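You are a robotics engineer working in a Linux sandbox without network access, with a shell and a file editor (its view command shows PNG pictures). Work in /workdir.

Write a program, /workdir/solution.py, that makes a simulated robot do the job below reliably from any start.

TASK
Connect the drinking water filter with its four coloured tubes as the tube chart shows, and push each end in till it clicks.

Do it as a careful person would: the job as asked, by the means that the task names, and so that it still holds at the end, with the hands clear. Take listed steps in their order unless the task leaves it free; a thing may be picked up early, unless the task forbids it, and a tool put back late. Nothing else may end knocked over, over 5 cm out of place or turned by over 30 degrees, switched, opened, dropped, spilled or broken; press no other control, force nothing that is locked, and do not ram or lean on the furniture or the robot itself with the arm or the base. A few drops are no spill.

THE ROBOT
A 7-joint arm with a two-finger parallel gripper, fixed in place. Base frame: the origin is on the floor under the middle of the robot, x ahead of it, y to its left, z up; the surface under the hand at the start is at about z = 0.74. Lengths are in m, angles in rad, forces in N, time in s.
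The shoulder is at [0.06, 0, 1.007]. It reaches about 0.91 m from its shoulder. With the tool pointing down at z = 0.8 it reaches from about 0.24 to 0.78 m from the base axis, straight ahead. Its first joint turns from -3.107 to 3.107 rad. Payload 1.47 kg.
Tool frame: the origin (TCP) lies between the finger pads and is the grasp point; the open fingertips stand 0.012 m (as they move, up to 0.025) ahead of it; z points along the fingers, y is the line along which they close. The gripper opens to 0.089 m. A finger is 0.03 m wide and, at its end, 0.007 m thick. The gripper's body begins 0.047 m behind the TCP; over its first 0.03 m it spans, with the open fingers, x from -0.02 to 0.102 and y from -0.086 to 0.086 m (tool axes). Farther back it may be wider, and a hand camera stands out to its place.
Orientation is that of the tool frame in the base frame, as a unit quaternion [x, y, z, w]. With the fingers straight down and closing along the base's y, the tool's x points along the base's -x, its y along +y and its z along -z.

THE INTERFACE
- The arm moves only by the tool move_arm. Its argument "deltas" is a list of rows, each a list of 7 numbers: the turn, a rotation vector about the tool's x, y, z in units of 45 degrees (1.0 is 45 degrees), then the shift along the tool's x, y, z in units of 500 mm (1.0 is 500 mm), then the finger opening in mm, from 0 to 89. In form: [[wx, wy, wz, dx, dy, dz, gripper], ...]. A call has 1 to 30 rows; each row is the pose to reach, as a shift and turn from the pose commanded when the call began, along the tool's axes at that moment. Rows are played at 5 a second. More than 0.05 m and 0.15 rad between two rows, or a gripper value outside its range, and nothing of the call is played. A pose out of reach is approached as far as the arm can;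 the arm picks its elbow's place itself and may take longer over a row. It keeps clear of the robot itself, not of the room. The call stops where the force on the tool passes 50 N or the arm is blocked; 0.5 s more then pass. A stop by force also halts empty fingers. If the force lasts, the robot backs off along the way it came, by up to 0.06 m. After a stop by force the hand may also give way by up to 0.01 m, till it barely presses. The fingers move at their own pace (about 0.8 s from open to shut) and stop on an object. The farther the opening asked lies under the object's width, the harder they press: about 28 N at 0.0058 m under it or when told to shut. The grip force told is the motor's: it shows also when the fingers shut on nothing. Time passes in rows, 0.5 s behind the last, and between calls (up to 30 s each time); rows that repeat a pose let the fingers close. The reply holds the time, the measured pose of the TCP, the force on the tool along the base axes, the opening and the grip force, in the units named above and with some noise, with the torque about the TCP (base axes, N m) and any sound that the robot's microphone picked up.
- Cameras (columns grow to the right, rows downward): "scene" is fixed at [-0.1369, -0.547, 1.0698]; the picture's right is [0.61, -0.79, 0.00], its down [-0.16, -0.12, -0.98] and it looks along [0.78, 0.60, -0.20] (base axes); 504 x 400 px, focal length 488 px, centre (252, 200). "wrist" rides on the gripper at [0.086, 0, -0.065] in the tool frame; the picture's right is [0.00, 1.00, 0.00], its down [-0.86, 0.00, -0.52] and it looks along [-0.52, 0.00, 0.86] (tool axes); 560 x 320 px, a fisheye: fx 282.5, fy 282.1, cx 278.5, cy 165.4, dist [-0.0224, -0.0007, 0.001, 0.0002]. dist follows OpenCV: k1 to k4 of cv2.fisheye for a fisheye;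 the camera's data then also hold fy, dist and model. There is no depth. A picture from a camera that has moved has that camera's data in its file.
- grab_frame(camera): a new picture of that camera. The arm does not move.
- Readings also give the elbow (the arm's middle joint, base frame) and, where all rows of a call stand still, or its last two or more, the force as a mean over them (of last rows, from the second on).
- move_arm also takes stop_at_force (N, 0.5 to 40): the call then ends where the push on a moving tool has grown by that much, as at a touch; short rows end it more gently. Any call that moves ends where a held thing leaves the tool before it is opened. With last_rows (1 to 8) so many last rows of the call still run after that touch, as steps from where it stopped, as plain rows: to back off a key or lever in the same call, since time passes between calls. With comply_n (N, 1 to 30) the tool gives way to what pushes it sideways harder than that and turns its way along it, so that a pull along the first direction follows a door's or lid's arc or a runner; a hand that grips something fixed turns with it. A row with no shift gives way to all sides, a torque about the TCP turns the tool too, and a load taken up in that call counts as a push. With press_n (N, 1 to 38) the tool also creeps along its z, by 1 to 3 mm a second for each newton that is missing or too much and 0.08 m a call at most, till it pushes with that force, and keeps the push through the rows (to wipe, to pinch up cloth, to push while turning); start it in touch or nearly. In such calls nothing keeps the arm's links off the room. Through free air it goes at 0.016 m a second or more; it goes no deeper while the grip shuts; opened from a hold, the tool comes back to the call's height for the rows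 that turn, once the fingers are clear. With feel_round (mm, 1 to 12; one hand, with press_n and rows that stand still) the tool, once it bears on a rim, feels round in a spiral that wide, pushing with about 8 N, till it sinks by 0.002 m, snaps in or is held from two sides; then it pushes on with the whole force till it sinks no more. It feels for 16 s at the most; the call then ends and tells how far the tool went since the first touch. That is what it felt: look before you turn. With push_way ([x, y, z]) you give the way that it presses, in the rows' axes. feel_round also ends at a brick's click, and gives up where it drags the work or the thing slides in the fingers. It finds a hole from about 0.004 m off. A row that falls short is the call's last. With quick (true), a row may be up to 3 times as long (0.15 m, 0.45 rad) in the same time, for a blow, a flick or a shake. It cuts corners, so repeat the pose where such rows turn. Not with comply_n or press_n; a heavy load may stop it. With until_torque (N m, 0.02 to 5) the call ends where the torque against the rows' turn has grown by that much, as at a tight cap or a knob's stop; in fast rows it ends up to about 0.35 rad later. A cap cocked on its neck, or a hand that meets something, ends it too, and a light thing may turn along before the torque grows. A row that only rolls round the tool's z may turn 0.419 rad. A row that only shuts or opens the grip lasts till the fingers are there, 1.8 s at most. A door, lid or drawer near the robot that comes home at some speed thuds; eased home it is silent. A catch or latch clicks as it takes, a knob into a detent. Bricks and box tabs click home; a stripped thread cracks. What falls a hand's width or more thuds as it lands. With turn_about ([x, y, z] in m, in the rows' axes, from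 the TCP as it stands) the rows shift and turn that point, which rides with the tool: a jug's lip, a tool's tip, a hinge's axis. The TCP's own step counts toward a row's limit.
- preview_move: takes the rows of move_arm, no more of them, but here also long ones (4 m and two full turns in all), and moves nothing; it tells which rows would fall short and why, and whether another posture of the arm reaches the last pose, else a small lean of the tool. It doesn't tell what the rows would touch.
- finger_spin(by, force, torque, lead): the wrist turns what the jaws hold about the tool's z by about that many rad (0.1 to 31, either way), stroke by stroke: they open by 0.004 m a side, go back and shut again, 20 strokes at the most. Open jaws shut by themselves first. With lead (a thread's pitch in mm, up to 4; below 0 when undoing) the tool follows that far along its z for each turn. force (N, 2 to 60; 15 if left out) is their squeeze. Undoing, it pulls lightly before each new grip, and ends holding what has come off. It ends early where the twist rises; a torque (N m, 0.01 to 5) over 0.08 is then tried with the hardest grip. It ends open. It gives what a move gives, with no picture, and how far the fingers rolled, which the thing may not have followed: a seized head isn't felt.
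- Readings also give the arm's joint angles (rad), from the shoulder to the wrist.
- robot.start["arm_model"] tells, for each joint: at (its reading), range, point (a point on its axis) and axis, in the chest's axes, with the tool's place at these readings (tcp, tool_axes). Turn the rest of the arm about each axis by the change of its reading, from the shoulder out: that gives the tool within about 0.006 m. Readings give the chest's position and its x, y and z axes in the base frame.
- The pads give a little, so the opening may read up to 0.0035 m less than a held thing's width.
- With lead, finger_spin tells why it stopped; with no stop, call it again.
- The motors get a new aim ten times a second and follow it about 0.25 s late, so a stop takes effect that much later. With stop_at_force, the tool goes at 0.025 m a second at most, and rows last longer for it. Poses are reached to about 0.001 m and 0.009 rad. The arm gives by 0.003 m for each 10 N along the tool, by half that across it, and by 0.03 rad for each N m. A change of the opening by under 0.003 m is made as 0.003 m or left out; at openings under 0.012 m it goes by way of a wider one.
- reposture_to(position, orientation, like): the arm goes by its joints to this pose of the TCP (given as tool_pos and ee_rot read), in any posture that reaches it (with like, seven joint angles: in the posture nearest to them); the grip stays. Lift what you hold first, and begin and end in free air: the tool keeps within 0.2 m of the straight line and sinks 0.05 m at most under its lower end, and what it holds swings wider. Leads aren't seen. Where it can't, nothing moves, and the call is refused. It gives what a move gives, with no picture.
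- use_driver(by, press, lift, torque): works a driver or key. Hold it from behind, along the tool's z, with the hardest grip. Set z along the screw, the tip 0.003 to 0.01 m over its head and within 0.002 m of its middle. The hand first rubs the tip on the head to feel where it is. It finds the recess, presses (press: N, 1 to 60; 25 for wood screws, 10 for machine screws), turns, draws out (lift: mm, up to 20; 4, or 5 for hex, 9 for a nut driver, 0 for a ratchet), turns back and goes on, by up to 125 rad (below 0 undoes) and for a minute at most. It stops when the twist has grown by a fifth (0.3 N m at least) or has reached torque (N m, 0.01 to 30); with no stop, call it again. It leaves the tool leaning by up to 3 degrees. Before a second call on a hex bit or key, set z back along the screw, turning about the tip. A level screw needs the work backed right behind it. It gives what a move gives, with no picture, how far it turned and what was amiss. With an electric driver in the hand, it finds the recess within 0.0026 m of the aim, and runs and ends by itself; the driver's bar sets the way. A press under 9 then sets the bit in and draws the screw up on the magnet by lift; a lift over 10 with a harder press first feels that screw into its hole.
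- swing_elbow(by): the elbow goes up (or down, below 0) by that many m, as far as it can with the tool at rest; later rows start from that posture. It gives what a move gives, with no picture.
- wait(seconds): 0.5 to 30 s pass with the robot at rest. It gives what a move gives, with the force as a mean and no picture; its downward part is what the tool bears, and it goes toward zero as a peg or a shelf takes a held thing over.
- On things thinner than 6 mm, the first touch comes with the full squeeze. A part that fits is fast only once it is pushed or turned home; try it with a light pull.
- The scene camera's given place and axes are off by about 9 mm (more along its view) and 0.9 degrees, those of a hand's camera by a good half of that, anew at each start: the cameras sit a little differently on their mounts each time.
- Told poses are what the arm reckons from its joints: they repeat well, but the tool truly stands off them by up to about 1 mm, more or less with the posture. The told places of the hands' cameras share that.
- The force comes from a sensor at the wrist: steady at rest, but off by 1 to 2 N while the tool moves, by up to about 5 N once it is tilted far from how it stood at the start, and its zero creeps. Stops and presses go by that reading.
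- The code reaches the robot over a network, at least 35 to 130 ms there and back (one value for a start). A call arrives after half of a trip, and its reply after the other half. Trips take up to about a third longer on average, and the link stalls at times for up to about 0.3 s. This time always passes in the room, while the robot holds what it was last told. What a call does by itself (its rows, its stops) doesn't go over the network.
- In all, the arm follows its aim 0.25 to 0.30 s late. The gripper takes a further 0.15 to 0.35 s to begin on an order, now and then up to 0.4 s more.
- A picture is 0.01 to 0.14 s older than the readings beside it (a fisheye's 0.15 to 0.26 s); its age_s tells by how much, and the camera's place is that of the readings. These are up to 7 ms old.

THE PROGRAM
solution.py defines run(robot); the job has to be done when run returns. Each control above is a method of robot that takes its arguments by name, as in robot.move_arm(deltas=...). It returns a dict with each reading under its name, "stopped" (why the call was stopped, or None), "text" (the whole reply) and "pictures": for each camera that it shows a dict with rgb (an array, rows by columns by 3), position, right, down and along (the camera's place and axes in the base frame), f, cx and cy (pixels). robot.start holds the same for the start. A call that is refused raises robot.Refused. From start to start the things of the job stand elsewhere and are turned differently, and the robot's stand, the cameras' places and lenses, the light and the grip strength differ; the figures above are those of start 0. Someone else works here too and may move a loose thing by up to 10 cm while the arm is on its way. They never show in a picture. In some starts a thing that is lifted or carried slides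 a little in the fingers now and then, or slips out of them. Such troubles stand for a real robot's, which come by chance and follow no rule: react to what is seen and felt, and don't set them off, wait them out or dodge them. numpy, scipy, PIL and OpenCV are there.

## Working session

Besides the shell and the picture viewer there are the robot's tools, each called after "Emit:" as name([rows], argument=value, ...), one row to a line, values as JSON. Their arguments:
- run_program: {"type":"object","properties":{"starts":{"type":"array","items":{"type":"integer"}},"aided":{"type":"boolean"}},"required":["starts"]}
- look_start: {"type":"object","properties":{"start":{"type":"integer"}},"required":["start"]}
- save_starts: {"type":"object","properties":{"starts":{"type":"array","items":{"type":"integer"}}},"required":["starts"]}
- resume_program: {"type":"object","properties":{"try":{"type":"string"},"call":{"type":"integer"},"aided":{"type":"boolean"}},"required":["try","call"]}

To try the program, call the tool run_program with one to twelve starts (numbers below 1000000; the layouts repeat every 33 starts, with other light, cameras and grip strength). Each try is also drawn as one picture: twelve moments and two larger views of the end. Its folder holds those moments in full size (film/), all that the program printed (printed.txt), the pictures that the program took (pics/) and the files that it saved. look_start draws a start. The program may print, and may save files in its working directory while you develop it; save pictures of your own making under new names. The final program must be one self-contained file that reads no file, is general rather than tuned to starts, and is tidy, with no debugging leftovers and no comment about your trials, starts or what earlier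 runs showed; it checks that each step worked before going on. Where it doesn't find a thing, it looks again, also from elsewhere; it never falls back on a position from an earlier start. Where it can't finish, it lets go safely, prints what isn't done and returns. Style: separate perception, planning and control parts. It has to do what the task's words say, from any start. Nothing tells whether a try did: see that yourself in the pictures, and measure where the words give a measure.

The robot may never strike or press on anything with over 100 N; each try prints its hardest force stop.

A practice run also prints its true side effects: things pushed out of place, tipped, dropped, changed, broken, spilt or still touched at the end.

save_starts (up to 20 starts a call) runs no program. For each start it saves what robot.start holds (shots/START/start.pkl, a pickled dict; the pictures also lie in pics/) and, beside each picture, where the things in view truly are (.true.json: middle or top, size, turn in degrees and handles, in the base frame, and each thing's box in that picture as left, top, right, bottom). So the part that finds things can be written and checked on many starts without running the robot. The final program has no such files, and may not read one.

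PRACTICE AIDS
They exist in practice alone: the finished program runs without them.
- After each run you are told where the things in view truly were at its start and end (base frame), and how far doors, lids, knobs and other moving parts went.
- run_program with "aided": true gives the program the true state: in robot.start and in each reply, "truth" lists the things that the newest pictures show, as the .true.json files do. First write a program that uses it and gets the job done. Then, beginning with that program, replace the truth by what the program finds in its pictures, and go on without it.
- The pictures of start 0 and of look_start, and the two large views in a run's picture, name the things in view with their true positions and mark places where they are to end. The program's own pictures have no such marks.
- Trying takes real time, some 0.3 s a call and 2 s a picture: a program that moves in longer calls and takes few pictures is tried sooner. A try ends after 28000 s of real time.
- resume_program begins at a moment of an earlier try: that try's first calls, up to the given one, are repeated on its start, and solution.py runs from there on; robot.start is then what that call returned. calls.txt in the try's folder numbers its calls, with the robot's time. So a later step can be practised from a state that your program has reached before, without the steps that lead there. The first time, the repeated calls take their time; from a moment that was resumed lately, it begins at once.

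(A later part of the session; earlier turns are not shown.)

```bash
cd /workdir && cat src/h_room.py src/i_plan.py src/k_arm.py dev/dbg.py dev/common.py
```

```text
def arch(first, second, length):
    """Points along a tube of this length that runs between two ends."""
    a, b = (end.shoulder - 0.033 * end.axis for end in (first, second))
    t = np.linspace(0, 1, 40)[:, None]
    for reach in np.arange(0.02, 0.3, 0.01):
        points = (1 - t) ** 3 * a + 3 * (1 - t) * t * ((1 - t) * (a - reach * first.axis) + t * (b - reach * second.axis)) + t ** 3 * b
        if np.linalg.norm(np.diff(points, axis=0), axis=1).sum() > length:
            break
    return points


class Room:
    """What the hand has to keep off: solid things, and the tubes, which give way."""

    def __init__(self, filter_, ends=(), tubes=()):
        self.filter, self.ends, self.tube_points = filter_, list(ends), list(tubes)
        self.sleeves = np.array([end.shoulder - d * end.axis for end in ends for d in (0.003, 0.013, 0.023)]).reshape(-1, 3)
        self.tubes = cKDTree(np.concatenate([np.zeros((1, 3)), *tubes]))

    def adding(self, ends=(), tubes=()):
        return Room(self.filter, self.ends + list(ends), self.tube_points + list(tubes))

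    def floor(self, point):
        """The height of the board or the table under a point."""
        x, y, _ = np.abs(self.filter.to_local(point))
        return self.filter.table_z + (BOARD_HEIGHT if x < 0.112 and y < 0.215 else 0.0)

    def solid(self, points):
        """Distance from the table, the filter, the sleeves and the chart."""
        x, y, z = np.moveaxis(self.filter.to_local(points), -1, 0)
        row, mirrored, side = x - np.clip(np.rint(x / 0.072), -1, 1) * 0.072, x * np.sign(y) + 0.072, np.abs(y)

        def outside(*gaps):
            return np.sqrt(sum(np.maximum(gap, 0) ** 2 for gap in gaps))

        parts = [z, outside(np.abs(x) - 0.112, side - 0.215, z - BOARD_HEIGHT),
                 outside(np.hypot(row, z - 0.045) - 0.027, side - 0.108),
                 outside(np.hypot(row, side - 0.125) - 0.0105, z - PORT_HEIGHT),
                 outside(np.hypot(mirrored, side - 0.185) - 0.0105, z - PORT_HEIGHT),
                 outside(np.abs(mirrored) - 0.014, np.abs(side - 0.192) - 0.021, z - 0.042),
                 outside(0.94 * (0.135 - x) + 0.34 * z, side - 0.27, z - 0.28)]
        parts += [np.linalg.norm(points - sleeve, axis=-1) - 0.009 for sleeve in self.sleeves]
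        return np.min(parts, axis=0)

    def gaps(self, poses):
        """For each pose and each ball of the hand: the gap to the solid things, and to the tubes."""
        balls = hand_balls(OPENING)
        centres = np.array([pose.at(balls[:, :3]) for pose in poses])
        return self.solid(centres) - balls[:, 3], self.tubes.query(centres, distance_upper_bound=0.1)[0] - 0.0035 - balls[:, 3]

    def tightness(self, poses, pad_gap=0.002):
        """For each pose: 0 with room all round the hand, more where it is tight, infinite where it collides."""
        solid, soft = self.gaps(poses)
        pads, rest = solid[:, :PADS].min(1), solid[:, PADS:].min(1)
        cost = (2 * np.clip(1 - rest / 0.015, 0, 1) ** 2 + np.clip(1 - soft.min(1) / 0.012, 0, 2)
                + 4 * np.clip(-soft[:, :PADS].min(1) / 0.002, 0, 1))
        return np.where((pads < pad_gap) | (rest < 0.003), np.inf, cost + 0.7 * np.clip(1 - (pads - pad_gap) / 0.006, 0, 1))


Grasp = namedtuple("Grasp", "cost end hold side pose approach")
AZIMUTHS = np.radians(np.arange(-225, 226, 7.5))


def plan_route(start, goal, room, lowest=0.0):
    """Poses that lead to a goal: the shortest of the direct and the raised ways that keeps off everything."""
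    solid, soft = room.gaps([start, goal])
    solid_margin, soft_margin = np.minimum(solid.min(0) - 0.001, 0.03), np.minimum(soft.min(0) - 0.001, 0.025)
    best_cost, best = np.inf, None
    for height in np.maximum([0.0, 0.85, 0.9, 0.95, 1.0, 1.05, 1.1], lowest):
        raised = [pose.shifted(UP * max(height - pose.position[2], 0)) for pose in (start, goal)]
        path = [pose.in_reach() for pose in start.towards(raised[0]) + raised[0].towards(raised[1]) + raised[1].towards(goal)]
        path = [pose for pose, before in zip(path, [start] + path) if not pose.same_as(before)]
        solid, soft = room.gaps(path + [goal])
        cost = len(path) + 5000 * max((solid_margin - solid).max(), 0) + 800 * max((soft_margin - soft).max(), 0)
        if cost < best_cost:
            best_cost, best = cost, path + [goal]
    return best


def plan_views(target, start, room, distance, tilt, avoid=()):
    """Two poses that see a target from different ways, `tilt` off the vertical if they can."""
    poses = [viewpoint(target, distance, azimuth, t) for azimuth in AZIMUTHS[::2] for t in np.radians([-10, 5, 20, 35, 50, 62])]
    poses = [pose for pose in poses if pose.strain() < 0.9]
    if len(poses) < 2:
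        return []
    sights = np.array([unit(pose.at(CAMERA_AT) - target) for pose in poses])
    lines = target + sights[:, None] * np.linspace(0.02, distance, 20)[:, None]
    solid, soft = (gaps.min(1) for gaps in room.gaps(poses))
    cost = (3 * np.clip(1 - room.solid(lines).min(1) / 0.012, 0, 1) + 3 * np.clip(1 - soft / 0.025, 0, 2)
            + np.where(solid < 0.012, np.inf, 0) + 2 * (np.arccos(sights[:, 2]) - tilt) ** 2)
    for sight in avoid:
        cost += 2 * np.clip((sights @ sight - 0.85) / 0.15, 0, 1)
    angles = np.array([pose.angles for pose in poses])
    parallax = np.arccos(np.clip(sights @ sights.T, -1, 1))
    total = (cost + 0.15 * np.abs(angles - start.angles).sum(1))[:, None] + cost + 6 * np.clip(0.75 - parallax, 0, 1)
    total += 0.3 * np.abs(angles[:, None] - angles).sum(-1)
    first, second = np.unravel_index(total.argmin(), total.shape)
    return [poses[first], poses[second]] if np.isfinite(total.min()) else []


def grasps_of(end, room, leans, steps=36):
    """All ways to take an end that the hand has room and reach for; `leans` maps degrees to a cost."""
    top = unit(np.cross(np.cross(end.axis, UP + [1e-4, 0, 0]), end.axis))
    sides = [turn(end.axis * angle) @ top for angle in np.arange(steps) * 2 * np.pi / steps]
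    options = []
    for (lean, lean_cost), (depth, depth_cost) in itertools.product(leans.items(), ((0.0064, 0.4), (0.009, 0.0))):
        hold = Hold.planned(np.radians(lean), depth)
        for side in sides:
            pose = hold.on(end, side)
            approach = unit(UP * (1 - abs(end.axis[2])) - pose.frame[:, 2] * abs(end.axis[2]))
            cost = lean_cost + depth_cost + max(pose.strain(), pose.shifted(approach * APPROACH).strain())
            if np.isfinite(cost) and pose.frame[2, 2] < -0.45:
                options.append(Grasp(cost + abs(pose.angles[2]), end, hold, side, pose, approach))
    if not options:
        return []
    poses = [option.pose.shifted(option.approach * d) for option in options for d in (0.0, 0.018, APPROACH)]
    tight = room.tightness(poses).reshape(-1, 3).max(1)
    return sorted((option._replace(cost=option.cost + t) for option, t in zip(options, tight) if np.isfinite(t)),
                  key=lambda option: option.cost)


def insertion_costs(hold, top, room):
    """For each of AZIMUTHS: how hard it is to push a held end into the port at `top` from there and to leave."""
    poses = [hold.upright(top, azimuth) for azimuth in AZIMUTHS]
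    away = [pose.backed(0.06) for pose in poses]
    strain = [max(pose.strain(), other.strain(), pose.shifted(UP * 0.04).strain()) for pose, other in zip(poses, away)]
    return strain + np.maximum(room.tightness(poses, -0.004), room.tightness(away))


def swings(grasp, plug, top, costs):
    """The best way to bring a second end over to a port: its cost, the turn round the plug, the hand's last azimuth.

    The tube has to lead away from the hand all the way, or it winds round it, and should twist little.
    """
    def winding(angle):
        return np.clip((np.abs(angle - np.pi) - 1.6) / 0.5, 0, None) ** 2

    begin = azimuth_of(grasp.end.middle - plug.middle)
    short_way = wrap(azimuth_of(top - plug.shoulder) - begin)
    rounds = np.array([short_way, short_way - np.sign(short_way) * 2 * np.pi])[:, None]
    hand_turn = AZIMUTHS - grasp.pose.angles[0]
    lead = (begin + np.pi - grasp.pose.angles[0]) % (2 * np.pi)
    total = (costs + winding(lead) + winding(lead + rounds - hand_turn) + 0.1 * (2 * rounds - hand_turn) ** 2
             + 0.15 * np.abs(hand_turn) + 0.2 * np.abs(rounds))
    way, last = np.unravel_index(total.argmin(), total.shape)
    return total[way, last], rounds[way, 0], AZIMUTHS[last]


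def plan_second(tube, end, plug, top, room, leans=AIR_LEANS, steps=36, known=None):
    """The best grasp of a half-connected tube's free end with its swing, as (cost, grasp, turn, azimuth), or None."""
    known = {} if known is None else known
    plans = []
    for grasp in grasps_of(end, room.adding(tubes=[arch(plug, end, tube.length)]), leans, steps):
        key = tuple(grasp.hold.shoulder)
        if key not in known:
            known[key] = insertion_costs(grasp.hold, top, room)
        cost, around, azimuth = swings(grasp, plug, top, known[key])
        plans.append((grasp.cost + cost, grasp, around, azimuth))
    return min((plan for plan in plans if np.isfinite(plan[0])), key=lambda plan: plan[0], default=None)


def swing_path(hold, start, plug, top, around, azimuth, height):
    """Poses that take a second end round its plug and over to a port, keeping the tube off the hand."""
    begin = hold.end(start).middle - plug.shoulder
    radius, span = max(np.linalg.norm(begin[:2]), 0.055), np.linalg.norm(top - plug.shoulder)
    arc = np.sign(around) * max(abs(around) - 0.8 * np.arccos(min(radius / span, 1)), 0)
    points = [radius * heading(azimuth_of(begin) + angle) for angle in np.linspace(0, arc, 2 + int(abs(arc) / 0.2))]
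    points = np.concatenate([points, np.linspace(points[-1], top - plug.shoulder, 13)[1:]])
    progress = np.cumsum([0, *np.linalg.norm(np.diff(points, axis=0), axis=1)])
    turned = np.unwrap(np.arctan2(points[:, 1], points[:, 0]))
    turned -= turned[0]
    azimuths = start.angles[0] + turned + (azimuth - start.angles[0] - turned[-1]) * progress / progress[-1]
    azimuths = np.clip(azimuths, *sorted((start.angles[0], azimuth)))
    poses = []
    for point, angle in zip(plug.shoulder + points + UP * height, azimuths):
        beyond = max(np.cos(angle - azimuth_of(point - SHOULDER)), 0)
        poses.append(Pose.holding(hold.shoulder, point, [angle, -hold.lean + beyond * (hold.lean + 0.1)]).in_reach())
    return poses


def hanging_end(tube, top, azimuth, room):
    """Where the free end of a tube comes to rest when the other is plugged in and it hangs towards an azimuth."""
    shoulder = top + tube.aside * heading(azimuth) - UP * tube.drop
    shoulder[2] = max(shoulder[2], room.floor(shoulder) + STEM_LENGTH)
    return End(shoulder, -UP - 0.25 * heading(azimuth))


def hanging_azimuth(hand_azimuth, side):
    """A free end hangs on the tool's +y or -y side, a little away from the hand."""
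    return hand_azimuth - side * np.radians(103)


class FirstPlanner:
    """Chooses the port and the hand's azimuth for a tube's first end, so that its second end is easy to fetch."""

    def __init__(self, tube, room):
        self.tube, self.room, self.later = tube, room, {}
        self.ways = np.radians(np.arange(0, 360, 15))
        for port, other in (tube.ports, tube.ports[::-1]):
            plug, known = End(room.filter.port(port), -UP), {}
            costs = np.array([self._second_cost(plug, way, room.filter.port(other), known) for way in self.ways])
            self.later[port] = 0.5 * costs + 0.25 * (np.roll(costs, 1) + np.roll(costs, -1))

    def _second_cost(self, plug, way, top, known):
        end = hanging_end(self.tube, plug.shoulder, way, self.room)
        gap = self.room.solid(end.middle + np.array([[0, 0, 0.012], [0, 0, 0.04]])).min() - SLEEVE_RADIUS
        if gap < 0.004:
            return 30.0
        plan = plan_second(self.tube, end, plug, top, self.room.adding([plug]), {32: 0.0}, 18, known)
        return 20.0 if plan is None else min(plan[0], 20.0) + 2 * max(1 - gap / 0.02, 0)

    def best(self, hold, side):
        """(cost, port, azimuth) for a held end whose tube hangs to this side."""
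        plans = []
        for port, later in self.later.items():
            costs = (insertion_costs(hold, self.room.filter.port(port), self.room)
                     + np.interp(hanging_azimuth(AZIMUTHS, side), self.ways, later, period=2 * np.pi))
            plans.append((costs.min(), port, AZIMUTHS[costs.argmin()]))
        return min(plans)


def plan_lay_down(hold, start, room):
    """Where to lay a held tube in front of the filter, its stems across the robot's way: first and last shoulder."""
    plans = []
    for x, y, way in itertools.product((0.29, 0.32), np.arange(-0.2, 0.21, 0.05), (-1, 1)):
        last = np.array([x, y, room.filter.table_z + LYING_HEIGHT])
        bed = last + np.array([(dx, way * dy, 0) for dx in (-0.06, 0, 0.06) for dy in np.arange(-0.26, 0.08, 0.02)])
        gap = min(room.tubes.query(bed)[0].min(), room.solid(bed + UP * 0.04).min() + 0.01, 0.05)
        first = last - [0, way * 0.2, 0]
        plans.append((-100 * gap + np.linalg.norm((first - start.position)[:2]) + 2 * abs(y) - 5 * x, first, last))
    return min(plans, key=lambda plan: plan[0])[1:]


class Arm:
    """Moves the hand through poses and keeps the newest readings."""

    def __init__(self, robot):
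        self.robot = robot
        self.opening = min(robot.start["gripper_width"], 0.089)
        if robot.start["grip_force"] > 10: self.opening = 0.0  #DBG
        self._read(robot.start, 0.0)
        azimuth = self.pose.bearing() - robot.start["joint angles"][6]
        self._read(robot.start, azimuth)
        self.aim = self.pose

    def _read(self, reply, azimuth):
        self.reply = reply
        self.width, self.force = reply["gripper_width"], np.array(reply["contact_force"], float)
        self.pose = Pose(reply["tool_pos"], hand_angles(Rotation.from_quat(reply["ee_rot"]).as_matrix()))
        self.pose.angles[0] = azimuth + wrap(self.pose.angles[0] - azimuth)

    def _rows(self, poses):
        return [[*map(float, Rotation.from_matrix(self.aim.frame.T @ pose.frame).as_rotvec() / (np.pi / 4)),
                 *map(float, (pose.position - self.aim.position) @ self.aim.frame / 0.5), self.opening * 1000]
                for pose in poses]

    def play(self, poses, **options):
        """Run through poses; False if the arm stopped or fell short."""
        for first in range(0, len(poses), 30):
            part = poses[first:first + 30]
            self._read(self.robot.move_arm(deltas=self._rows(part), **options), part[len(part) // 2].angles[0])
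            dbg_move(self, part[-1])  #DBG
            if self.reply["stopped"] or "out of reach" in self.reply["text"] or "press_n" in options:
                self.aim = self.pose
                return False
            self.aim = part[-1]
        return True

    def go(self, *goals, rest=0, step=0.04, **options):
        poses = [self.aim]
        for goal in goals:
            poses += poses[-1].towards(goal, step)
        return self.play(poses[1:] + poses[-1:] * rest, **options)

    def grip(self, opening):
        self.opening = opening
        self.play([self.aim] * 4)

    def preview(self, goals):  #DBG
        poses = [self.aim]  #DBG
        for goal in goals:  #DBG
            poses += poses[-1].towards(goal, 0.25, 0.8)  #DBG
        return self.robot.preview_move(deltas=self._rows(poses[1:]))  #DBG

import pickle
np.set_printoptions(suppress=True, precision=4, linewidth=200)
DBG = {"n": 0, "truth": None}
def dbg_move(s, goal):
    r = s.reply
    extra = [l for l in r['text'].split('\n') if l.split(':')[0] not in ('t','mean force','tool_pos','ee_rot','contact_force','ft_torque','gripper_width','grip_force','joint angles','elbow','chest position','chest axes',"joints allow a turn about the tool's z of")]
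    print('   t=%.1f' % r['t'], s.pose.position.round(4), np.degrees(s.pose.angles).round().astype(int), 'err', ((s.pose.position - goal.position) * 1000).round(1), 'F', r['contact_force'], 'T', r['ft_torque'], 'w', r['gripper_width'], 'q', np.round(r['joint angles'], 1), 'el %.2f' % r['elbow'][2], *extra)
def dbg_pic(arm, reply, mount, cast, name, cam='wrist'):
    DBG['n'] += 1; DBG['truth'] = reply.get('truth')
    pickle.dump({'pic': dict(reply['pictures'][cam]), 'p': arm.pose.position, 'R': arm.pose.frame, 'truth': reply.get('truth'), 'w': arm.width, 'mount': mount, 'cast': cast}, open('%03d_%s_%s.pkl' % (DBG['n'], name, cam), 'wb'))
def dbg_end(e, col, tag=''):
    T = [t for t in DBG['truth'] or [] if t['name'] == col + ' tube end']
    c = e.shoulder - 0.0054 * e.axis
    s = ''
    if T:
        t = min(T, key=lambda t: np.linalg.norm(t['centre'] - c)); s = 'err %s true yaw %s tilt %s' % (np.round((c - t['centre']) * 1000, 1), t.get('yaw'), t.get('tilt'))
    print(' END', tag, col, 'm%.2f' % e.match, e.shoulder.round(4), 'az+90 %.0f' % np.degrees(wrap(np.arctan2(e.axis[1], e.axis[0]) + np.pi / 2)), 'tilt %.1f' % np.degrees(np.arccos(-e.axis[2])), s)
r = np.radians
class S: mount=np.zeros(6); cast=np.ones(3)
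def look(a,name='v',cam='wrist'):
    rep=a.robot.grab_frame(camera=cam); dbg_pic(a,rep,S.mount,S.cast,name,cam)
    if cam!='wrist': return
    v=View(rep['pictures'][cam],S.mount,S.cast); b=hand_balls(a.width)[:28]; v.hide(a.pose.at(b[:,:3]),b[:,3]); return v
def see(a,*args):
    a.go(viewpoint(*args),rest=3); return look(a)
def survey(a):
    sg=1 if a.pose.angles[0]>0 else -1; a.opening=0.032
    v=[see(a,[0.6,0.03,0.816],0.34,sg*r(140),r(15))]
    F=search_filter(v[0])
    for y,d,az,t in [(0.14,0.2,140,35),(0.14,0.17,60,5),(0.0,0.21,0,5),(-0.14,0.17,-60,5),(-0.14,0.2,-140,35)]:
        v.append(see(a,F.to_base([0,sg*y,0.076]),d,sg*r(az),r(t)))
    S.mount,F=calibrate(v,F); S.cast=white_balance(v[3],F); print(list(S.mount),list(S.cast),list(F.pose))
    return F
def true_ends(T,col):
    return [End(np.array(e['centre'])+heading(r(e['yaw']-90))*0.0054,heading(r(e['yaw']-90))) for e in T if e['name']==col+' tube end']
def tends(col): print(' TRUE',[(e['centre'],e.get('yaw'),e.get('tilt')) for e in DBG['truth'] or [] if e['name']==col+' tube end'])
def near(p,d): return lambda q:(np.linalg.norm(q-p,axis=1)<d)&(q[:,2]>0.742)
def nearaz(ang,ref): ang=ang.copy(); ang[0]=ref+wrap(ang[0]-ref); return ang


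def way(a): return [float(x) for x in -UP@a.aim.frame]
def height(a,hold,P): return (hold.end(a.pose).shoulder-P)*1000
def insert(a,hold,P,psi):
    g=hold.upright(P+UP*0.021,psi)
    a.go(g,rest=2,step=0.015)
    a.go(a.aim.shifted(-UP*0.016),step=0.002,stop_at_force=3); print(' touch',height(a,hold,P))
    a.play([a.aim]*3,press_n=13,feel_round=6,push_way=way(a)); print(' felt',height(a,hold,P))
    if height(a,hold,P)[2]>13: return False
    for k in range(8):
        a.go(a.aim.shifted(-UP*0.005+a.force*[1,1,0]*0.0001),step=0.0025,rest=1)
        h=height(a,hold,P); print(' push',h)
        if h[2]<2 and a.force[2]>20 or a.force[2]>40: break
    a.go(a.pose,rest=1)
    return True
```

```bash
cd /workdir && cat dev/e4.py dev/e5.py t13.py t10.py summ.py; python3 summ.py; ls runs/011_start4 runs/010_start4
```

```text
def run(robot):
    a=Arm(robot); T=robot.start['truth']
    S.mount=np.array([4.2,-0.3,-9.4,-0.3,-0.3,5.8])/1000; S.cast=np.array([1.019,1,0.97]); F=Filter([0.5483,0.0055,0.8161,0.0313])
    col='yellow'; a.opening=0.032
    e=min(true_ends(T,col),key=lambda e:e.shoulder[1]); az=np.arctan2(e.axis[1],e.axis[0])%(2*np.pi)
    V=[see(a,e.middle,0.2,az-r(70),r(35)),see(a,e.middle,0.17,az-r(20),r(-5))]
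    E=find_ends(V,col,near(e.middle,0.1))
    for x in E: dbg_end(x,col,'3d')
    e=min(E,key=lambda x:np.linalg.norm(x.middle-e.middle)); e=fit_end(V,e,col,F.table_z+0.0074); dbg_end(e,col,'flat')
    hold=Hold.planned(r(45),0.0064)
    g=Pose.holding(hold.shoulder,e.shoulder,nearaz(hold.angles(e.axis,UP),az))
    a.go(g.shifted(UP*0.03),rest=3); V.append(look(a,'pre')); dbg_end(fit_end(V,e,col),col,'3'); dbg_end(fit_end(V[2:],e,col,F.table_z+0.0074),col,'pre')
    a.go(g,step=0.01,rest=2); hold=Hold.taken(a.pose,e); a.grip(0); print(hold.shoulder,np.degrees(hold.lean))
    a.go(a.aim.shifted(UP*0.3))
    P=F.port('CARBON IN'); psi=r(130)
    a.go(hold.upright(P+[-0.03,0.03,0.17],psi),rest=3); look(a,'held'); tends(col); print(hold.end(a.pose).shoulder-0.0054*hold.end(a.pose).axis)
    a.go(hold.upright(P+[0,0,0.12],psi),hold.upright(P+[0,0,0.04],psi))
    h=heading(psi)
    for o in (0.005*h,-0.004*h,0.003*heading(psi+r(90)),0.003*h):
        probe(a,hold,P,psi,o); a.play([a.aim]*3); look(a,'probe'); tends(col)
    probe(a,hold,P,psi,-0.0045*h)
    a.play([a.aim]*3,press_n=13,feel_round=6,push_way=[float(x) for x in -UP@a.aim.frame]); print((hold.end(a.pose).shoulder-P-UP*0.016)*1000)
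    push(a,hold,P); unload(a); look(a,'in'); tends(col)
    s=hold.end(a.pose).shoulder
    a.go(hold.upright(s,psi-r(7)),hold.upright(s,psi-r(14)),hold.upright(s,psi-r(21)),rest=3); look(a,'spun'); tends(col)
    a.go(hold.upright(s,psi-r(14)),hold.upright(s,psi-r(7)),hold.upright(s,psi),rest=3)
    a.grip(0.032); a.go(a.aim.backed(0.08),rest=3); look(a,'out'); tends(col); look(a,'out','scene')
    X=P+heading(psi-r(90))*0.06; X[2]=0.79
    V=[see(a,X,0.2,r(125),r(55)),see(a,X,0.2,r(75),r(55))]
    E=find_ends(V,col,near(X,0.1)); tends(col)
    for x in E: dbg_end(x,col,'free')
def run(robot):
    a=Arm(robot)
    S.mount=np.array([4.2,-0.3,-9.4,-0.3,-0.3,5.8])/1000; S.cast=np.array([1.019,1,0.97]); F=Filter([0.5483,0.0055,0.8161,0.0313])
    col='yellow'; a.opening=0.03
    X=np.array([0.597,0.149,0.78])
    V=[see(a,X,0.2,r(85),r(50)),see(a,X,0.2,r(135),r(50))]
    E=find_ends(V,col,near(X,0.035)); e=E[0]; dbg_end(e,col)
    hold=Hold.planned(r(32),0.008); back=unit(heading(r(122))-e.axis*(e.axis@heading(r(122))))
    g=Pose.holding(hold.shoulder,e.shoulder,hold.angles(e.axis,back))
    a.go(g.backed(0.05),rest=3); V.append(look(a,'pre')); e=fit_end(V,e,col); dbg_end(e,col,'3')
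    g=Pose.holding(hold.shoulder,e.shoulder,hold.angles(e.axis,unit(back-e.axis*(e.axis@back))))
    a.go(g,step=0.015,rest=2); hold=Hold.taken(a.pose,e); a.grip(0); print(hold.shoulder,np.degrees(hold.lean))
    a.go(a.aim.shifted([0,0.02,0.06]),hold.upright(F.to_base([0.06,0.16,0.17]),r(130)),rest=2); look(a,'held'); dbg_end(hold.end(a.pose),col,'held'); look(a,'a','scene')
    a.go(hold.upright(F.to_base([0.06,0.03,0.18]),r(160)),rest=2); look(a,'b','scene')
    P=F.port('SEDIMENT OUT'); psi=r(170)
    a.go(hold.upright(P+UP*0.07,psi),rest=2); look(a,'c','scene'); look(a,'held'); dbg_end(hold.end(a.pose),col,'held'); tends(col)
    insert(a,hold,P,psi); look(a,'d','scene')
    a.grip(0.03); a.go(a.aim.backed(0.08),a.aim.backed(0.08).shifted([-0.1,0,0.03]),rest=2); look(a,'e','scene'); look(a,'out'); tends(col)
from lib import *
import time
d=np.degrees
for pose in([0.5483,0.0055,0.8161,0.03],[0.68,-0.05,0.8161,0.0],[0.63,0.11,0.8161,0.0]):
    F=Filter(pose); room=Room(F); print('filter',pose)
    for tube in TUBES:
        t=time.time(); fp=FirstPlanner(tube,room); t=time.time()-t
        for side in(1,-1):
          for lean in (45,):
            c,port,az=fp.best(Hold.planned(np.radians(lean),0.0064),side)
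            plug=End(F.port(port),-UP); other=F.port([p for p in tube.ports if p!=port][0]); u=hanging_azimuth(az,side)
            pl=plan_second(tube,hanging_end(tube,plug.shoulder,u,room),plug,other,room.adding([plug]))
            s='none' if pl is None else 'c2 %.1f lean %.0f psi1 %.0f round %.0f psi2 %.0f twist %.0f gam2 %.0f'%(pl[0],d(pl[1].hold.lean),d(pl[1].pose.angles[0]),d(pl[2]),d(pl[3]),d(2*pl[2]-pl[3]+pl[1].pose.angles[0]),d(u+pl[2]+np.pi-pl[3])%360)
            print('  %6s %2d %d cost %.1f %-12s psi0 %4.0f u %4.0f |'%(tube.colour,side,lean,c,port,d(az),d(wrap(u))),s,'%.1fs'%t)
        a,b=(End(F.port(p),-UP) for p in tube.ports); room=room.adding([a,b],[arch(a,b,tube.length)])
from lib import *
import pickle,glob,time
np.set_printoptions(suppress=True,precision=4,linewidth=200)
D=[pickle.load(open(f,'rb')) for f in sorted(glob.glob('runs/008_start4/00[1-6]_v*'))]
V=[View(d['pic']) for d in D]
mount,F=calibrate(V,search_filter(V[0])); cast=white_balance(V[3],F); print(cast)
def mk(d):
    v=View(d['pic'],mount,cast); b=hand_balls(d['w'])[:28]; v.hide(d['p']+b[:,:3]@d['R'].T,b[:,3]); return v
V=[mk(d) for d in D]
T={(t['name'],tuple(t['centre'])):t for d in D for t in d['truth']}.values()
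def rep(e,col,T):
    c=e.shoulder-0.0054*e.axis; t=min([t for t in T if t['name']==col+' tube end'],key=lambda t:np.linalg.norm(t['centre']-c))
    print('  ',col,'m%.2f'%e.match,'err',np.round((c-t['centre'])*1000,1),'az %.1f'%np.degrees(wrap(np.arctan2(e.axis[1],e.axis[0])-np.radians(t['yaw']-90))),'tilt %.1f'%np.degrees(np.arccos(-e.axis[2])),t['tilt'])
ok=lambda p:(p[:,2]>0.742)&(p[:,2]<0.9)&(p[:,0]>0.2)&(p[:,0]<0.9)&(abs(p[:,1])<0.6)
for i,v in enumerate(V):
    print('view',i)
    for col in('red','green','yellow','blue'):
        for e in find_lying_ends(v,col,F.table_z+0.0074,ok): rep(e,col,T)
for col in('red','green','yellow','blue'):
    t=time.time()
    for e in find_ends(V[:3] if col in('red','green') else V[3:],col,ok): rep(e,col,T)
    print(time.time()-t)
import json,pickle,numpy as np
for s in range(36):
    T={}
    for c in('scene','wrist'):
        for t in json.load(open(f'shots/{s}/pics/000_{c}.true.json'))['things']:
            T[(t['name'],tuple(t['centre']))]=t
    st=pickle.load(open(f'shots/{s}/start.pkl','rb'))
    d=[{'centre':0,'yaw':0}]
    f=([t for t in T.values() if 'filter' in t['name']]+d)[0]; ch=([t for t in T.values() if 'chart' in t['name']]+d)[0]
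    print(s,'tool',np.round(st['tool_pos'],2),'F',f['centre'],f['yaw'],'C',ch['centre'],ch['yaw'],'|',' '.join(f"{t['name'][0]}({t['centre'][0]:.2f},{t['centre'][1]:.2f},{t.get('yaw',0):.0f})"+('' if t['centre'][2]<0.7495 else f"z{t['centre'][2]}") for t in T.values() if 'end' in t['name']))
0 tool [0.5  0.06 1.  ] F [0.552, 0.044, 0.778] -89.0 C [0.843, 0.081, 0.873] -91.0 | r(0.61,-0.30,-63) r(0.63,-0.34,-63) y(0.62,0.36,-100) y(0.62,0.32,-103) g(0.49,-0.21,-61) g(0.51,-0.25,-61) b(0.46,0.48,-71) b(0.47,0.44,-71)
1 tool [ 0.44 -0.12  1.06] F [0.593, -0.001, 0.778] -87.0 C 0 0 | r(0.57,-0.41,-102) r(0.56,-0.45,-102) y(0.39,0.25,-113) y(0.37,0.21,-113) g(0.43,-0.25,-90) g(0.43,-0.29,-90) b(0.63,0.40,-114) b(0.61,0.36,-114)
2 tool [0.38 0.09 1.11] F [0.546, 0.051, 0.778] -87.0 C 0 0 | r(0.53,-0.34,-73) r(0.54,-0.38,-73) y(0.58,0.35,-66) y(0.59,0.31,-66) g(0.47,-0.23,-60) g(0.49,-0.27,-60) b(0.57,0.48,-135) b(0.53,0.45,-133)
3 tool [ 0.45 -0.3   1.04] F [0.552, 0.047, 0.778] -87.0 C 0 0 | r(0.40,-0.26,-88) r(0.40,-0.30,-88) y(0.49,0.35,-83) y(0.50,0.31,-83) g(0.53,-0.21,-110) g(0.52,-0.25,-110) b(0.55,0.45,-69) b(0.56,0.41,-69)
4 tool [ 0.46 -0.14  1.04] F [0.549, 0.005, 0.778] -88.0 C 0 0 | r(0.44,-0.37,-76) r(0.46,-0.41,-76) y(0.46,0.30,-72) y(0.47,0.26,-71) g(0.36,-0.23,-89) g(0.36,-0.27,-89) b(0.38,0.37,-90) b(0.38,0.33,-91)
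5 tool [0.38 0.37 1.11] F 0 0 C 0 0 | r(0.47,-0.28,-100) r(0.47,-0.32,-100) y(0.48,0.32,-85) y(0.48,0.27,-85) g(0.56,-0.26,-87) g(0.56,-0.30,-88) b(0.59,0.36,-112) b(0.57,0.32,-112)
6 tool [ 0.41 -0.22  1.09] F 0 0 C 0 0 | r(0.41,-0.19,-121) r(0.38,-0.23,-121) y(0.48,0.39,-114) y(0.46,0.35,-114) g(0.50,-0.19,-103) g(0.49,-0.24,-103) b(0.48,0.52,-82) b(0.48,0.47,-82)
7 tool [ 0.43 -0.08  1.11] F [0.618, 0.11, 0.778] -91.0 C 0 0 | r(0.57,-0.30,-52) r(0.59,-0.34,-52) y(0.40,0.37,-57) y(0.42,0.33,-57) g(0.45,-0.05,-101) g(0.44,-0.10,-101) b(0.52,0.53,-53) b(0.55,0.49,-53)
8 tool [0.37 0.12 1.09] F [0.611, 0.091, 0.778] -92.0 C 0 0 | r(0.52,-0.28,-83) r(0.52,-0.33,-83) y(0.49,0.40,-104) y(0.48,0.36,-104) g(0.64,-0.18,-124) g(0.62,-0.22,-124) b(0.53,0.47,-60) b(0.55,0.43,-61)
9 tool [ 0.39 -0.05  1.06] F [0.561, -0.002, 0.778] -85.0 C 0 0 | r(0.58,-0.37,-65) r(0.60,-0.41,-65) y(0.38,0.17,-111) y(0.36,0.13,-114) g(0.43,-0.27,-99) g(0.42,-0.31,-99) b(0.59,0.44,-97) b(0.58,0.39,-97)
10 tool [0.44 0.25 1.1 ] F [0.629, 0.112, 0.778] -90.0 C 0 0 | r(0.66,-0.33,-44) r(0.67,-0.35,-56) y(0.48,0.41,-73) y(0.50,0.36,-73) g(0.55,-0.17,-111) g(0.54,-0.22,-110) b(0.51,0.53,-76) b(0.52,0.49,-76)
11 tool [0.45 0.12 1.02] F [0.542, 0.008, 0.778] -90.0 C [0.816, -0.007, 0.873] -97.0 | r(0.40,-0.24,-80) r(0.40,-0.29,-80) y(0.36,0.27,-59) y(0.38,0.23,-61) g(0.48,-0.29,-93) g(0.48,-0.33,-93) b(0.46,0.29,-86) b(0.47,0.24,-84)
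12 tool [0.51 0.09 1.03] F [0.674, -0.049, 0.778] -90.0 C 0 0 | r(0.56,-0.42,-113) r(0.54,-0.47,-113) y(0.44,0.13,-96) y(0.44,0.09,-96) g(0.41,-0.21,-85) g(0.42,-0.25,-85) b(0.53,0.24,-67) b(0.54,0.20,-67)
13 tool [ 0.29 -0.29  1.07] F 0 0 C 0 0 | r(0.40,-0.31,-104) r(0.39,-0.35,-104) y(0.38,0.24,-69) y(0.39,0.20,-69) g(0.40,-0.18,-95) g(0.40,-0.22,-95) b(0.49,0.37,-79) b(0.50,0.33,-80)
14 tool [0.38 0.07 1.06] F [0.593, -0.004, 0.778] -90.0 C 0 0 | r(0.38,-0.33,-77) r(0.39,-0.37,-78) y(0.40,0.27,-98) y(0.39,0.22,-100) g(0.56,-0.26,-127) g(0.53,-0.30,-127) b(0.57,0.39,-126) b(0.55,0.35,-126)
15 tool [0.43 0.18 1.04] F [0.623, 0.046, 0.778] -88.0 C 0 0 | r(0.45,-0.30,-66) r(0.46,-0.34,-66) y(0.50,0.34,-86) y(0.51,0.29,-86) g(0.55,-0.23,-74) g(0.56,-0.27,-74) b(0.40,0.33,-57) b(0.43,0.29,-58)
16 tool [0.4  0.03 1.08] F [0.593, -0.052, 0.778] -90.0 C 0 0 | r(0.37,-0.35,-86) r(0.38,-0.39,-86) y(0.37,0.15,-95) y(0.37,0.11,-95) g(0.40,-0.17,-64) g(0.42,-0.21,-63) b(0.42,0.31,-99) b(0.41,0.27,-99)
17 tool [ 0.43 -0.3   1.03] F [0.539, 0.004, 0.778] -93.0 C 0 0 | r(0.49,-0.38,-120) r(0.47,-0.41,-120) y(0.61,0.29,-113) y(0.59,0.26,-113) g(0.53,-0.24,-98) g(0.52,-0.29,-98) b(0.43,0.30,-120) b(0.41,0.26,-120)
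18 tool [ 0.33 -0.3   1.03] F 0 0 C 0 0 | r(0.62,-0.36,-98) r(0.61,-0.40,-99) y(0.36,0.20,-63) y(0.38,0.17,-63) g(0.40,-0.26,-70) g(0.42,-0.30,-70) b(0.52,0.42,-91) b(0.52,0.38,-91)
19 tool [0.37 0.38 1.06] F 0 0 C 0 0 | r(0.63,-0.32,-78) r(0.64,-0.36,-79) y(0.62,0.36,-110) y(0.61,0.32,-110) g(0.46,-0.19,-123) g(0.44,-0.23,-123) b(0.46,0.34,-89) b(0.46,0.29,-89)
20 tool [0.46 0.04 1.05] F [0.586, 0.001, 0.778] -89.0 C [0.84, -0.008, 0.873] -83.0 | r(0.41,-0.27,-88) r(0.41,-0.32,-89) y(0.44,0.32,-80) y(0.44,0.28,-82) g(0.38,-0.15,-61) g(0.40,-0.19,-60) b(0.56,0.35,-61)z0.753 b(0.57,0.32,-69)
21 tool [ 0.39 -0.01  1.05] F [0.567, -0.01, 0.778] -93.0 C 0 0 | r(0.52,-0.38,-72) r(0.53,-0.42,-72) y(0.38,0.25,-93) y(0.38,0.20,-93) g(0.53,-0.28,-78) g(0.54,-0.32,-78) b(0.63,0.44,-118) b(0.61,0.40,-118)
22 tool [0.39 0.06 1.08] F [0.61, -0.054, 0.778] -92.0 C 0 0 | r(0.48,-0.35,-72) r(0.49,-0.40,-72) y(0.70,0.24,-126) y(0.67,0.21,-126) g(0.45,-0.22,-97) g(0.45,-0.26,-97) b(0.44,0.22,-89) b(0.44,0.18,-89)
23 tool [0.37 0.16 1.05] F [0.582, -0.051, 0.778] -82.0 C 0 0 | r(0.47,-0.43,-76) r(0.48,-0.47,-77) y(0.43,0.25,-102) y(0.42,0.21,-102) g(0.52,-0.33,-109) g(0.51,-0.37,-113) b(0.62,0.34,-90) b(0.62,0.30,-90)
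24 tool [0.41 0.14 1.06] F [0.57, 0.002, 0.778] -93.0 C 0 0 | r(0.63,-0.39,-103) r(0.62,-0.43,-103) y(0.61,0.30,-89) y(0.61,0.26,-89) g(0.47,-0.27,-122) g(0.45,-0.30,-122) b(0.48,0.44,-94) b(0.48,0.39,-94)
25 tool [0.41 0.22 1.06] F 0 0 C 0 0 | r(0.40,-0.40,-93) r(0.40,-0.45,-93) y(0.39,0.15,-90) y(0.39,0.11,-90) g(0.49,-0.40,-91) g(0.49,-0.45,-91) b(0.54,0.34,-101) b(0.54,0.30,-101)
26 tool [0.42 0.   1.09] F [0.657, 0.049, 0.778] -88.0 C 0 0 | r(0.52,-0.30,-73) r(0.53,-0.34,-73) y(0.58,0.35,-83) y(0.59,0.30,-83) g(0.44,-0.10,-73) g(0.45,-0.15,-72) b(0.58,0.50,-103) b(0.57,0.45,-103)
27 tool [ 0.36 -0.28  1.1 ] F 0 0 C 0 0 | r(0.47,-0.32,-71) r(0.48,-0.36,-71) y(0.39,0.28,-110) y(0.38,0.23,-110) g(0.41,-0.12,-84) g(0.41,-0.16,-87) b(0.43,0.36,-87) b(0.43,0.32,-87)
28 tool [0.41 0.35 1.06] F 0 0 C 0 0 | r(0.57,-0.27,-106) r(0.56,-0.31,-106) y(0.39,0.24,-129) y(0.37,0.21,-128) g(0.48,-0.22,-95) g(0.48,-0.26,-95) b(0.44,0.41,-99) b(0.43,0.37,-99)
29 tool [ 0.4  -0.22  1.04] F [0.637, 0.011, 0.778] -92.0 C 0 0 | r(0.48,-0.25,-96) r(0.48,-0.29,-96) y(0.49,0.27,-118) y(0.47,0.23,-120) g(0.64,-0.26,-105) g(0.63,-0.30,-105) b(0.51,0.38,-126) b(0.49,0.34,-126)
30 tool [ 0.4  -0.23  1.09] F [0.546, 0.039, 0.778] -91.0 C 0 0 | r(0.45,-0.31,-79) r(0.45,-0.35,-79) y(0.49,0.34,-84) y(0.50,0.30,-84) g(0.37,-0.08,-103) g(0.36,-0.12,-103) b(0.43,0.39,-123) b(0.41,0.36,-122)
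31 tool [0.42 0.07 1.07] F [0.595, -0.012, 0.778] -90.0 C 0 0 | r(0.57,-0.36,-69) r(0.59,-0.41,-69) y(0.38,0.25,-101) y(0.38,0.21,-101) g(0.36,-0.13,-60) g(0.39,-0.17,-59) b(0.59,0.42,-118) b(0.57,0.38,-118)
32 tool [ 0.43 -0.18  1.01] F [0.548, -0.004, 0.778] -87.0 C 0 0 | r(0.47,-0.38,-117) r(0.46,-0.42,-117) y(0.58,0.30,-69) y(0.60,0.26,-69) g(0.55,-0.27,-101) g(0.54,-0.32,-101) b(0.43,0.36,-123) b(0.41,0.32,-123)
33 tool [ 0.39 -0.06  1.1 ] F [0.552, 0.044, 0.778] -89.0 C 0 0 | r(0.61,-0.30,-63) r(0.63,-0.34,-63) y(0.62,0.36,-100) y(0.62,0.32,-103) g(0.49,-0.21,-61) g(0.51,-0.25,-61) b(0.46,0.48,-71) b(0.47,0.44,-71)
34 tool [ 0.45 -0.11  1.03] F [0.593, -0.001, 0.778] -87.0 C 0 0 | r(0.57,-0.41,-102) r(0.56,-0.45,-102) y(0.39,0.25,-113) y(0.37,0.21,-113) g(0.43,-0.25,-90) g(0.43,-0.29,-90) b(0.63,0.40,-114) b(0.61,0.36,-114)
35 tool [0.34 0.33 1.04] F [0.546, 0.051, 0.778] -87.0 C 0 0 | r(0.53,-0.34,-73) r(0.54,-0.38,-73) y(0.58,0.35,-66) y(0.59,0.31,-66) g(0.47,-0.23,-60) g(0.49,-0.27,-60) b(0.57,0.48,-135) b(0.53,0.45,-133)
runs/010_start4:
001_v_wrist.pkl
002_v_wrist.pkl
003_pre_wrist.pkl
004_held_wrist.pkl
005_probe_wrist.pkl
006_probe_wrist.pkl
007_probe_wrist.pkl
008_probe_wrist.pkl
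009_in_wrist.pkl
010_spun_wrist.pkl
011_out_wrist.pkl
012_out_scene.pkl
013_v_wrist.pkl
014_v_wrist.pkl
calls.txt
film
film.png
pics
printed.txt
solution.py

runs/011_start4:
001_v_wrist.pkl
002_v_wrist.pkl
003_pre_wrist.pkl
004_held_wrist.pkl
005_a_scene.pkl
006_b_scene.pkl
007_c_scene.pkl
008_held_wrist.pkl
009_d_scene.pkl
010_e_scene.pkl
011_out_wrist.pkl
calls.txt
film
film.png
pics
printed.txt
solution.py
```

View /workdir/start0/pics/000_scene.png

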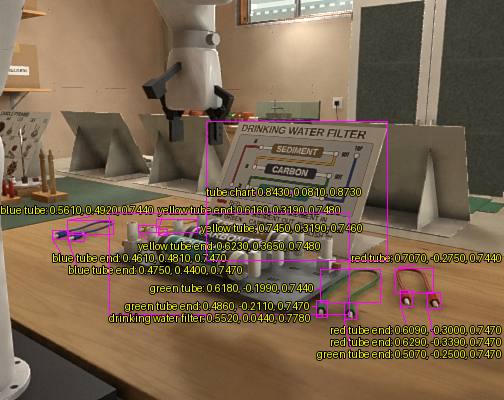

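View /workdir/start0/pics/000_wrist.png

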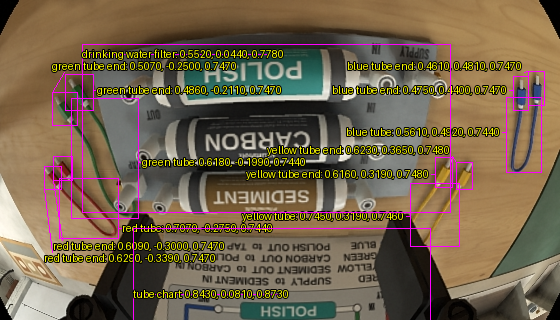

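View /workdir/runs/011_start4/film.png

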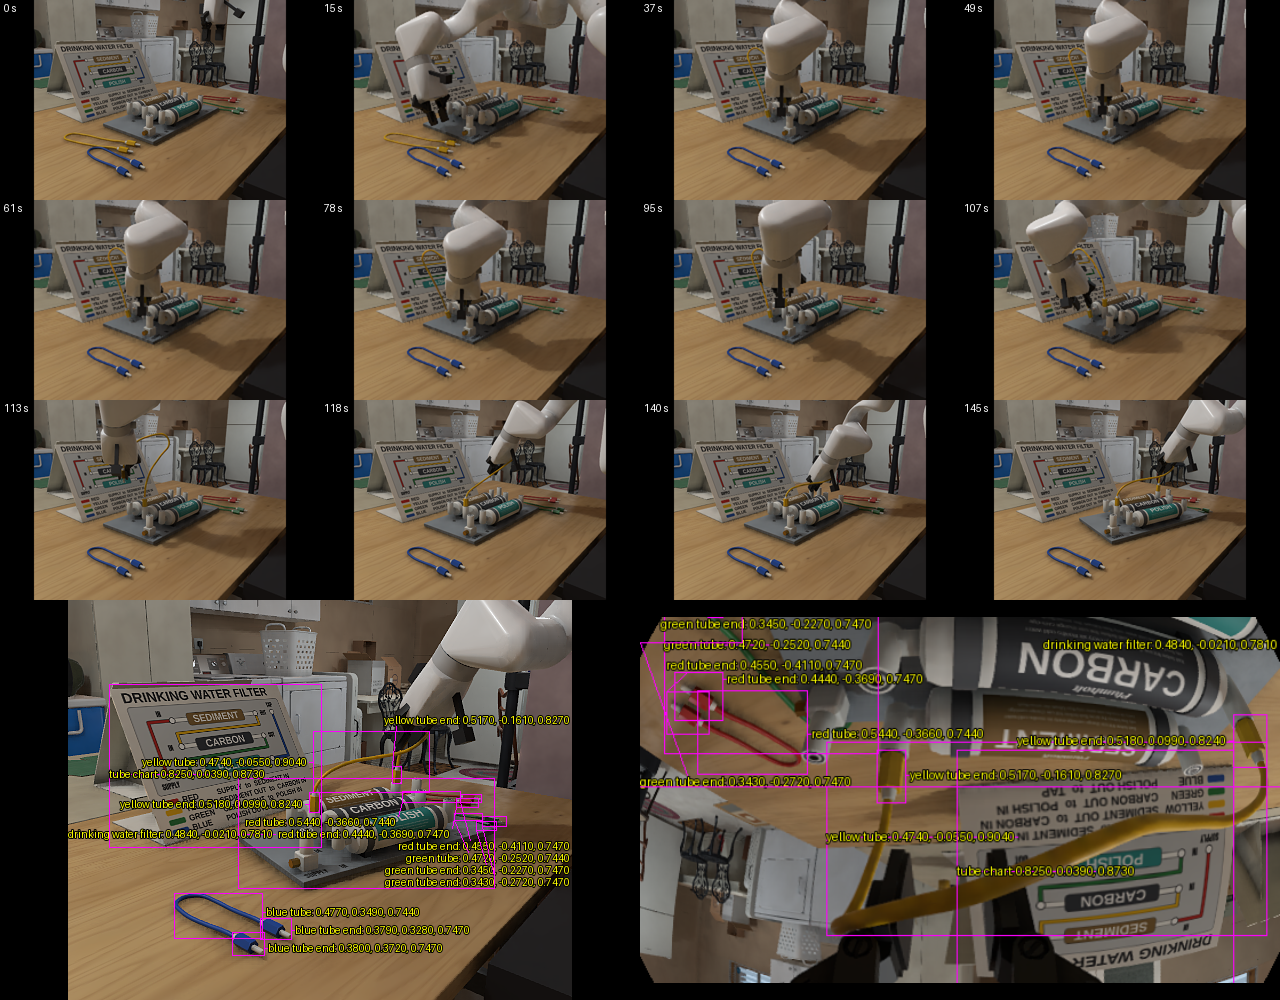

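```bash
cd /workdir && cut -c1-230 runs/011_start4/printed.txt; cat pk.py ov.py; python3 pk.py viz/a.png 3 0.9 runs/010_start4/00[1-4]*.pkl runs/010_start4/011*.pkl runs/010_start4/013*.pkl
```

```text
   t=101.7 [0.6015 0.1961 0.8893] [ 85 -27   0] err [ 0.4  0.1 -0.1] F [-0.5, -0.2, -0.2] T [0.02, -0.06, 0.02] w 0.0315 q [ 0.   0.8  0.8  1.3 -0.8  1.6 -0.6] el 1.19
   t=104.6 [0.5631 0.1828 0.8893] [135 -27   0] err [-0.6  0.5 -0.1] F [-0.6, 0.3, 0.0] T [-0.03, -0.07, 0.0] w 0.0315 q [-0.4  0.4  1.   2.  -1.   1.  -1.2] el 1.26
 END  yellow m0.84 [0.5946 0.1477 0.7695] az+90 -72 tilt 16.5 err [ 0.1 -0.8  0.7] true yaw -152.0 tilt 16
   t=107.1 [0.5901 0.1919 0.8374] [131 -27  18] err [-0.1  0.1  0. ] F [-0.8, -0.2, -0.2] T [0.03, -0.09, 0.05] w 0.0315 q [-0.   0.8  0.8  1.5 -1.   1.5 -1.2] el 1.18
 END 3 yellow m0.86 [0.5945 0.1481 0.7697] az+90 -74 tilt 16.5 err [-0.  -0.5  0.9] true yaw -152.0 tilt 16
   t=109.1 [0.5919 0.1661 0.7951] [130 -26  18] err [-0.4  0.7 -0.3] F [-0.6, -0.2, 0.0] T [0.04, -0.06, 0.03] w 0.0315 q [-0.1  0.8  0.8  1.6 -1.   1.4 -1.2] el 1.17
   t=111.1 [0.5919 0.1661 0.7951] [130 -26  18] err [-0.4  0.7 -0.3] F [-0.6, -0.1, 0.0] T [0.03, -0.07, 0.03] w 0.0167 q [-0.1  0.8  0.8  1.6 -1.   1.4 -1.2] el 1.17
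[-0.0026  0.      0.0311] 32.063363967793194
   t=113.3 [0.5912 0.1822 0.9345] [130 -32   0] err [-0.   0.6 -0.3] F [-0.5, 0.2, -0.3] T [0.0, -0.06, 0.01] w 0.0167 q [-0.3  0.4  1.   1.8 -1.   1.2 -1.2] el 1.26
 END held yellow m0.00 [0.6031 0.1679 0.9094] az+90 -83 tilt 0.3 err [ 0.1 -0.1  0.8] true yaw -144.0 tilt 0
   t=115.5 [0.5901 0.044  0.9449] [160 -32   0] err [0.3 0.2 0.1] F [-0.4, 0.8, -0.4] T [-0.06, -0.06, -0.06] w 0.0167 q [-0.9 -0.   1.   2.3 -0.6  0.4 -2.2] el 1.30
   t=117.6 [ 0.6039 -0.1046  0.9101] [169 -33   0] err [-1.9  9.3 -1. ] F [0.0, 15.9, -5.5] T [-0.52, -0.39, -1.09] w 0.0167 q [-1.1  0.2  0.9  2.3 -0.5  0.2 -2.7] el 1.29
 END held yellow m0.00 [ 0.6225 -0.1083  0.8852] az+90 55 tilt 0.6 err [ 0.4 -0.3  0.6] true yaw -105.0 tilt 1
 TRUE [([0.622, -0.108, 0.89], -105.0, 1), ([0.544, 0.127, 0.822], -143.0, 3)]
   t=119.5 [ 0.6054 -0.1115  0.8617] [170 -32   0] err [-0.4  2.4 -0.4] F [-0.3, 6.2, -0.7] T [-0.25, -0.08, -0.43] w 0.0167 q [-0.8  0.3  0.5  2.3 -0.8  0.1 -2.5] el 1.28
   t=121.3 [ 0.6051 -0.1114  0.857 ] [170 -32   0] err [-0.7  2.5 10.9] F [-0.4, 5.6, -0.5] T [-0.26, -0.07, -0.4] w 0.0167 q [-0.8  0.3  0.5  2.3 -0.9  0.1 -2.5] el 1.27 stopped in row 6: the force on the tool changed by as much 
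 touch [-0.6711  2.3968 15.8697]
   t=130.9 [ 0.6063 -0.1152  0.8515] [166 -34   1] err [ 1.2 -3.8 -5.5] F [-0.8, 3.2, 1.5] T [-0.11, -0.08, -0.22] w 0.0167 q [-0.6  0.3  0.3  2.3 -1.1  0.  -2.2] el 1.27 the tool went since the first touch: [0.0006, -0.0033, -0.0
 felt [ 0.8679 -3.0983 10.914 ]
   t=132.3 [ 0.6057 -0.1152  0.8509] [166 -34   1] err [-0.5 -0.3  4.4] F [-5.1, 3.6, 9.6] T [-0.15, -0.08, -0.24] w 0.0167 q [-0.6  0.3  0.2  2.3 -1.2  0.  -2.1] el 1.27
 push [ 0.4125 -3.1743 10.4414]
   t=133.8 [ 0.6061 -0.1152  0.846 ] [166 -34   1] err [ 0.4 -0.7  4.5] F [-3.1, 2.4, 8.4] T [-0.17, -0.12, -0.21] w 0.0167 q [-0.5  0.3  0.2  2.2 -1.2 -0.  -2.1] el 1.27
 push [ 0.8591 -3.1784  5.5785]
   t=135.2 [ 0.6059 -0.1151  0.8457] [166 -35   1] err [ 0.5 -0.8  9.2] F [-7.6, 3.4, 17.5] T [-0.2, -0.12, -0.24] w 0.0167 q [-0.5  0.3  0.1  2.2 -1.3 -0.  -2. ] el 1.27
 push [ 0.8026 -3.1541  5.4072]
   t=136.6 [ 0.606  -0.1151  0.8448] [166 -35   1] err [ 1.4 -1.2 13.3] F [-8.7, 2.8, 22.4] T [-0.2, -0.22, -0.21] w 0.0167 q [-0.5  0.3  0.1  2.2 -1.3 -0.  -1.9] el 1.27
 push [ 1.0454 -3.2295  4.637 ]
   t=138.0 [ 0.6062 -0.1153  0.8436] [166 -36   1] err [ 2.4 -1.6 17.1] F [-8.2, 2.9, 27.5] T [-0.24, -0.28, -0.23] w 0.0167 q [-0.4  0.3  0.1  2.2 -1.4 -0.  -1.9] el 1.27
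 push [ 1.5005 -3.4622  3.6504]
   t=139.4 [ 0.6068 -0.1155  0.8385] [166 -36   1] err [ 3.9 -2.1 17. ] F [-6.5, 3.0, 25.9] T [-0.28, -0.39, -0.21] w 0.0167 q [-0.4  0.3  0.   2.2 -1.5 -0.  -1.8] el 1.27 heard: snap
 push [ 2.154  -3.6436 -1.4101]
   t=140.4 [ 0.6067 -0.1154  0.8385] [166 -36   1] err [-0.1  0.1  0. ] F [-0.7, 3.0, 2.1] T [-0.1, -0.07, -0.17] w 0.0167 q [-0.4  0.3  0.   2.2 -1.5 -0.  -1.7] el 1.27
   t=142.3 [ 0.6063 -0.114   0.8353] [167 -36   1] err [-0.5  1.5 -3.2] F [1.5, 3.7, -0.6] T [-0.15, 0.06, -0.11] w 0.0293 q [-0.4  0.3  0.   2.2 -1.5 -0.1 -1.7] el 1.27
   t=144.7 [ 0.4618 -0.1037  0.9321] [167 -36   1] err [-0.  -0.6 -1.4] F [-0.4, 0.5, 0.0] T [-0.04, -0.06, -0.04] w 0.0296 q [-0.2 -0.4 -0.   2.9 -0.1  0.1 -3.1] el 1.30
 TRUE [([0.517, -0.161, 0.827], -136.0, 2), ([0.518, 0.099, 0.824], -163.0, 2)]
import sys,glob,pickle,cv2,numpy as np
# pk.py out cols scale files...
out,cols,sc=sys.argv[1],int(sys.argv[2]),float(sys.argv[3])
ims=[]
for f in sys.argv[4:]:
    im=cv2.resize(pickle.load(open(f,'rb'))['pic']['rgb'][...,::-1].copy(),None,fx=sc,fy=sc,interpolation=cv2.INTER_CUBIC)
    cv2.putText(im,f.split('/')[-1][:-4],(3,14),0,0.5,(255,0,255),1); ims.append(im)
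h=max(i.shape[0] for i in ims); w=max(i.shape[1] for i in ims); rows=(len(ims)+cols-1)//cols
M=np.zeros((rows*h,cols*w,3),np.uint8)
for k,i in enumerate(ims): M[k//cols*h:k//cols*h+i.shape[0],k%cols*w:k%cols*w+i.shape[1]]=i
cv2.imwrite(out,M)
import sys,pickle
from lib import *
# ov.py colour files... : picture + share
col=sys.argv[1]; ims=[]
for f in sys.argv[2:]:
    d=pickle.load(open(f,'rb')); v=View(d['pic'],d['mount'],d['cast'])
    ims.append(np.hstack([v.rgb[...,::-1],np.repeat((v.share(col)*255).astype(np.uint8)[...,None],3,-1)]))
cv2.imwrite('viz/a.png',np.vstack(ims))
```

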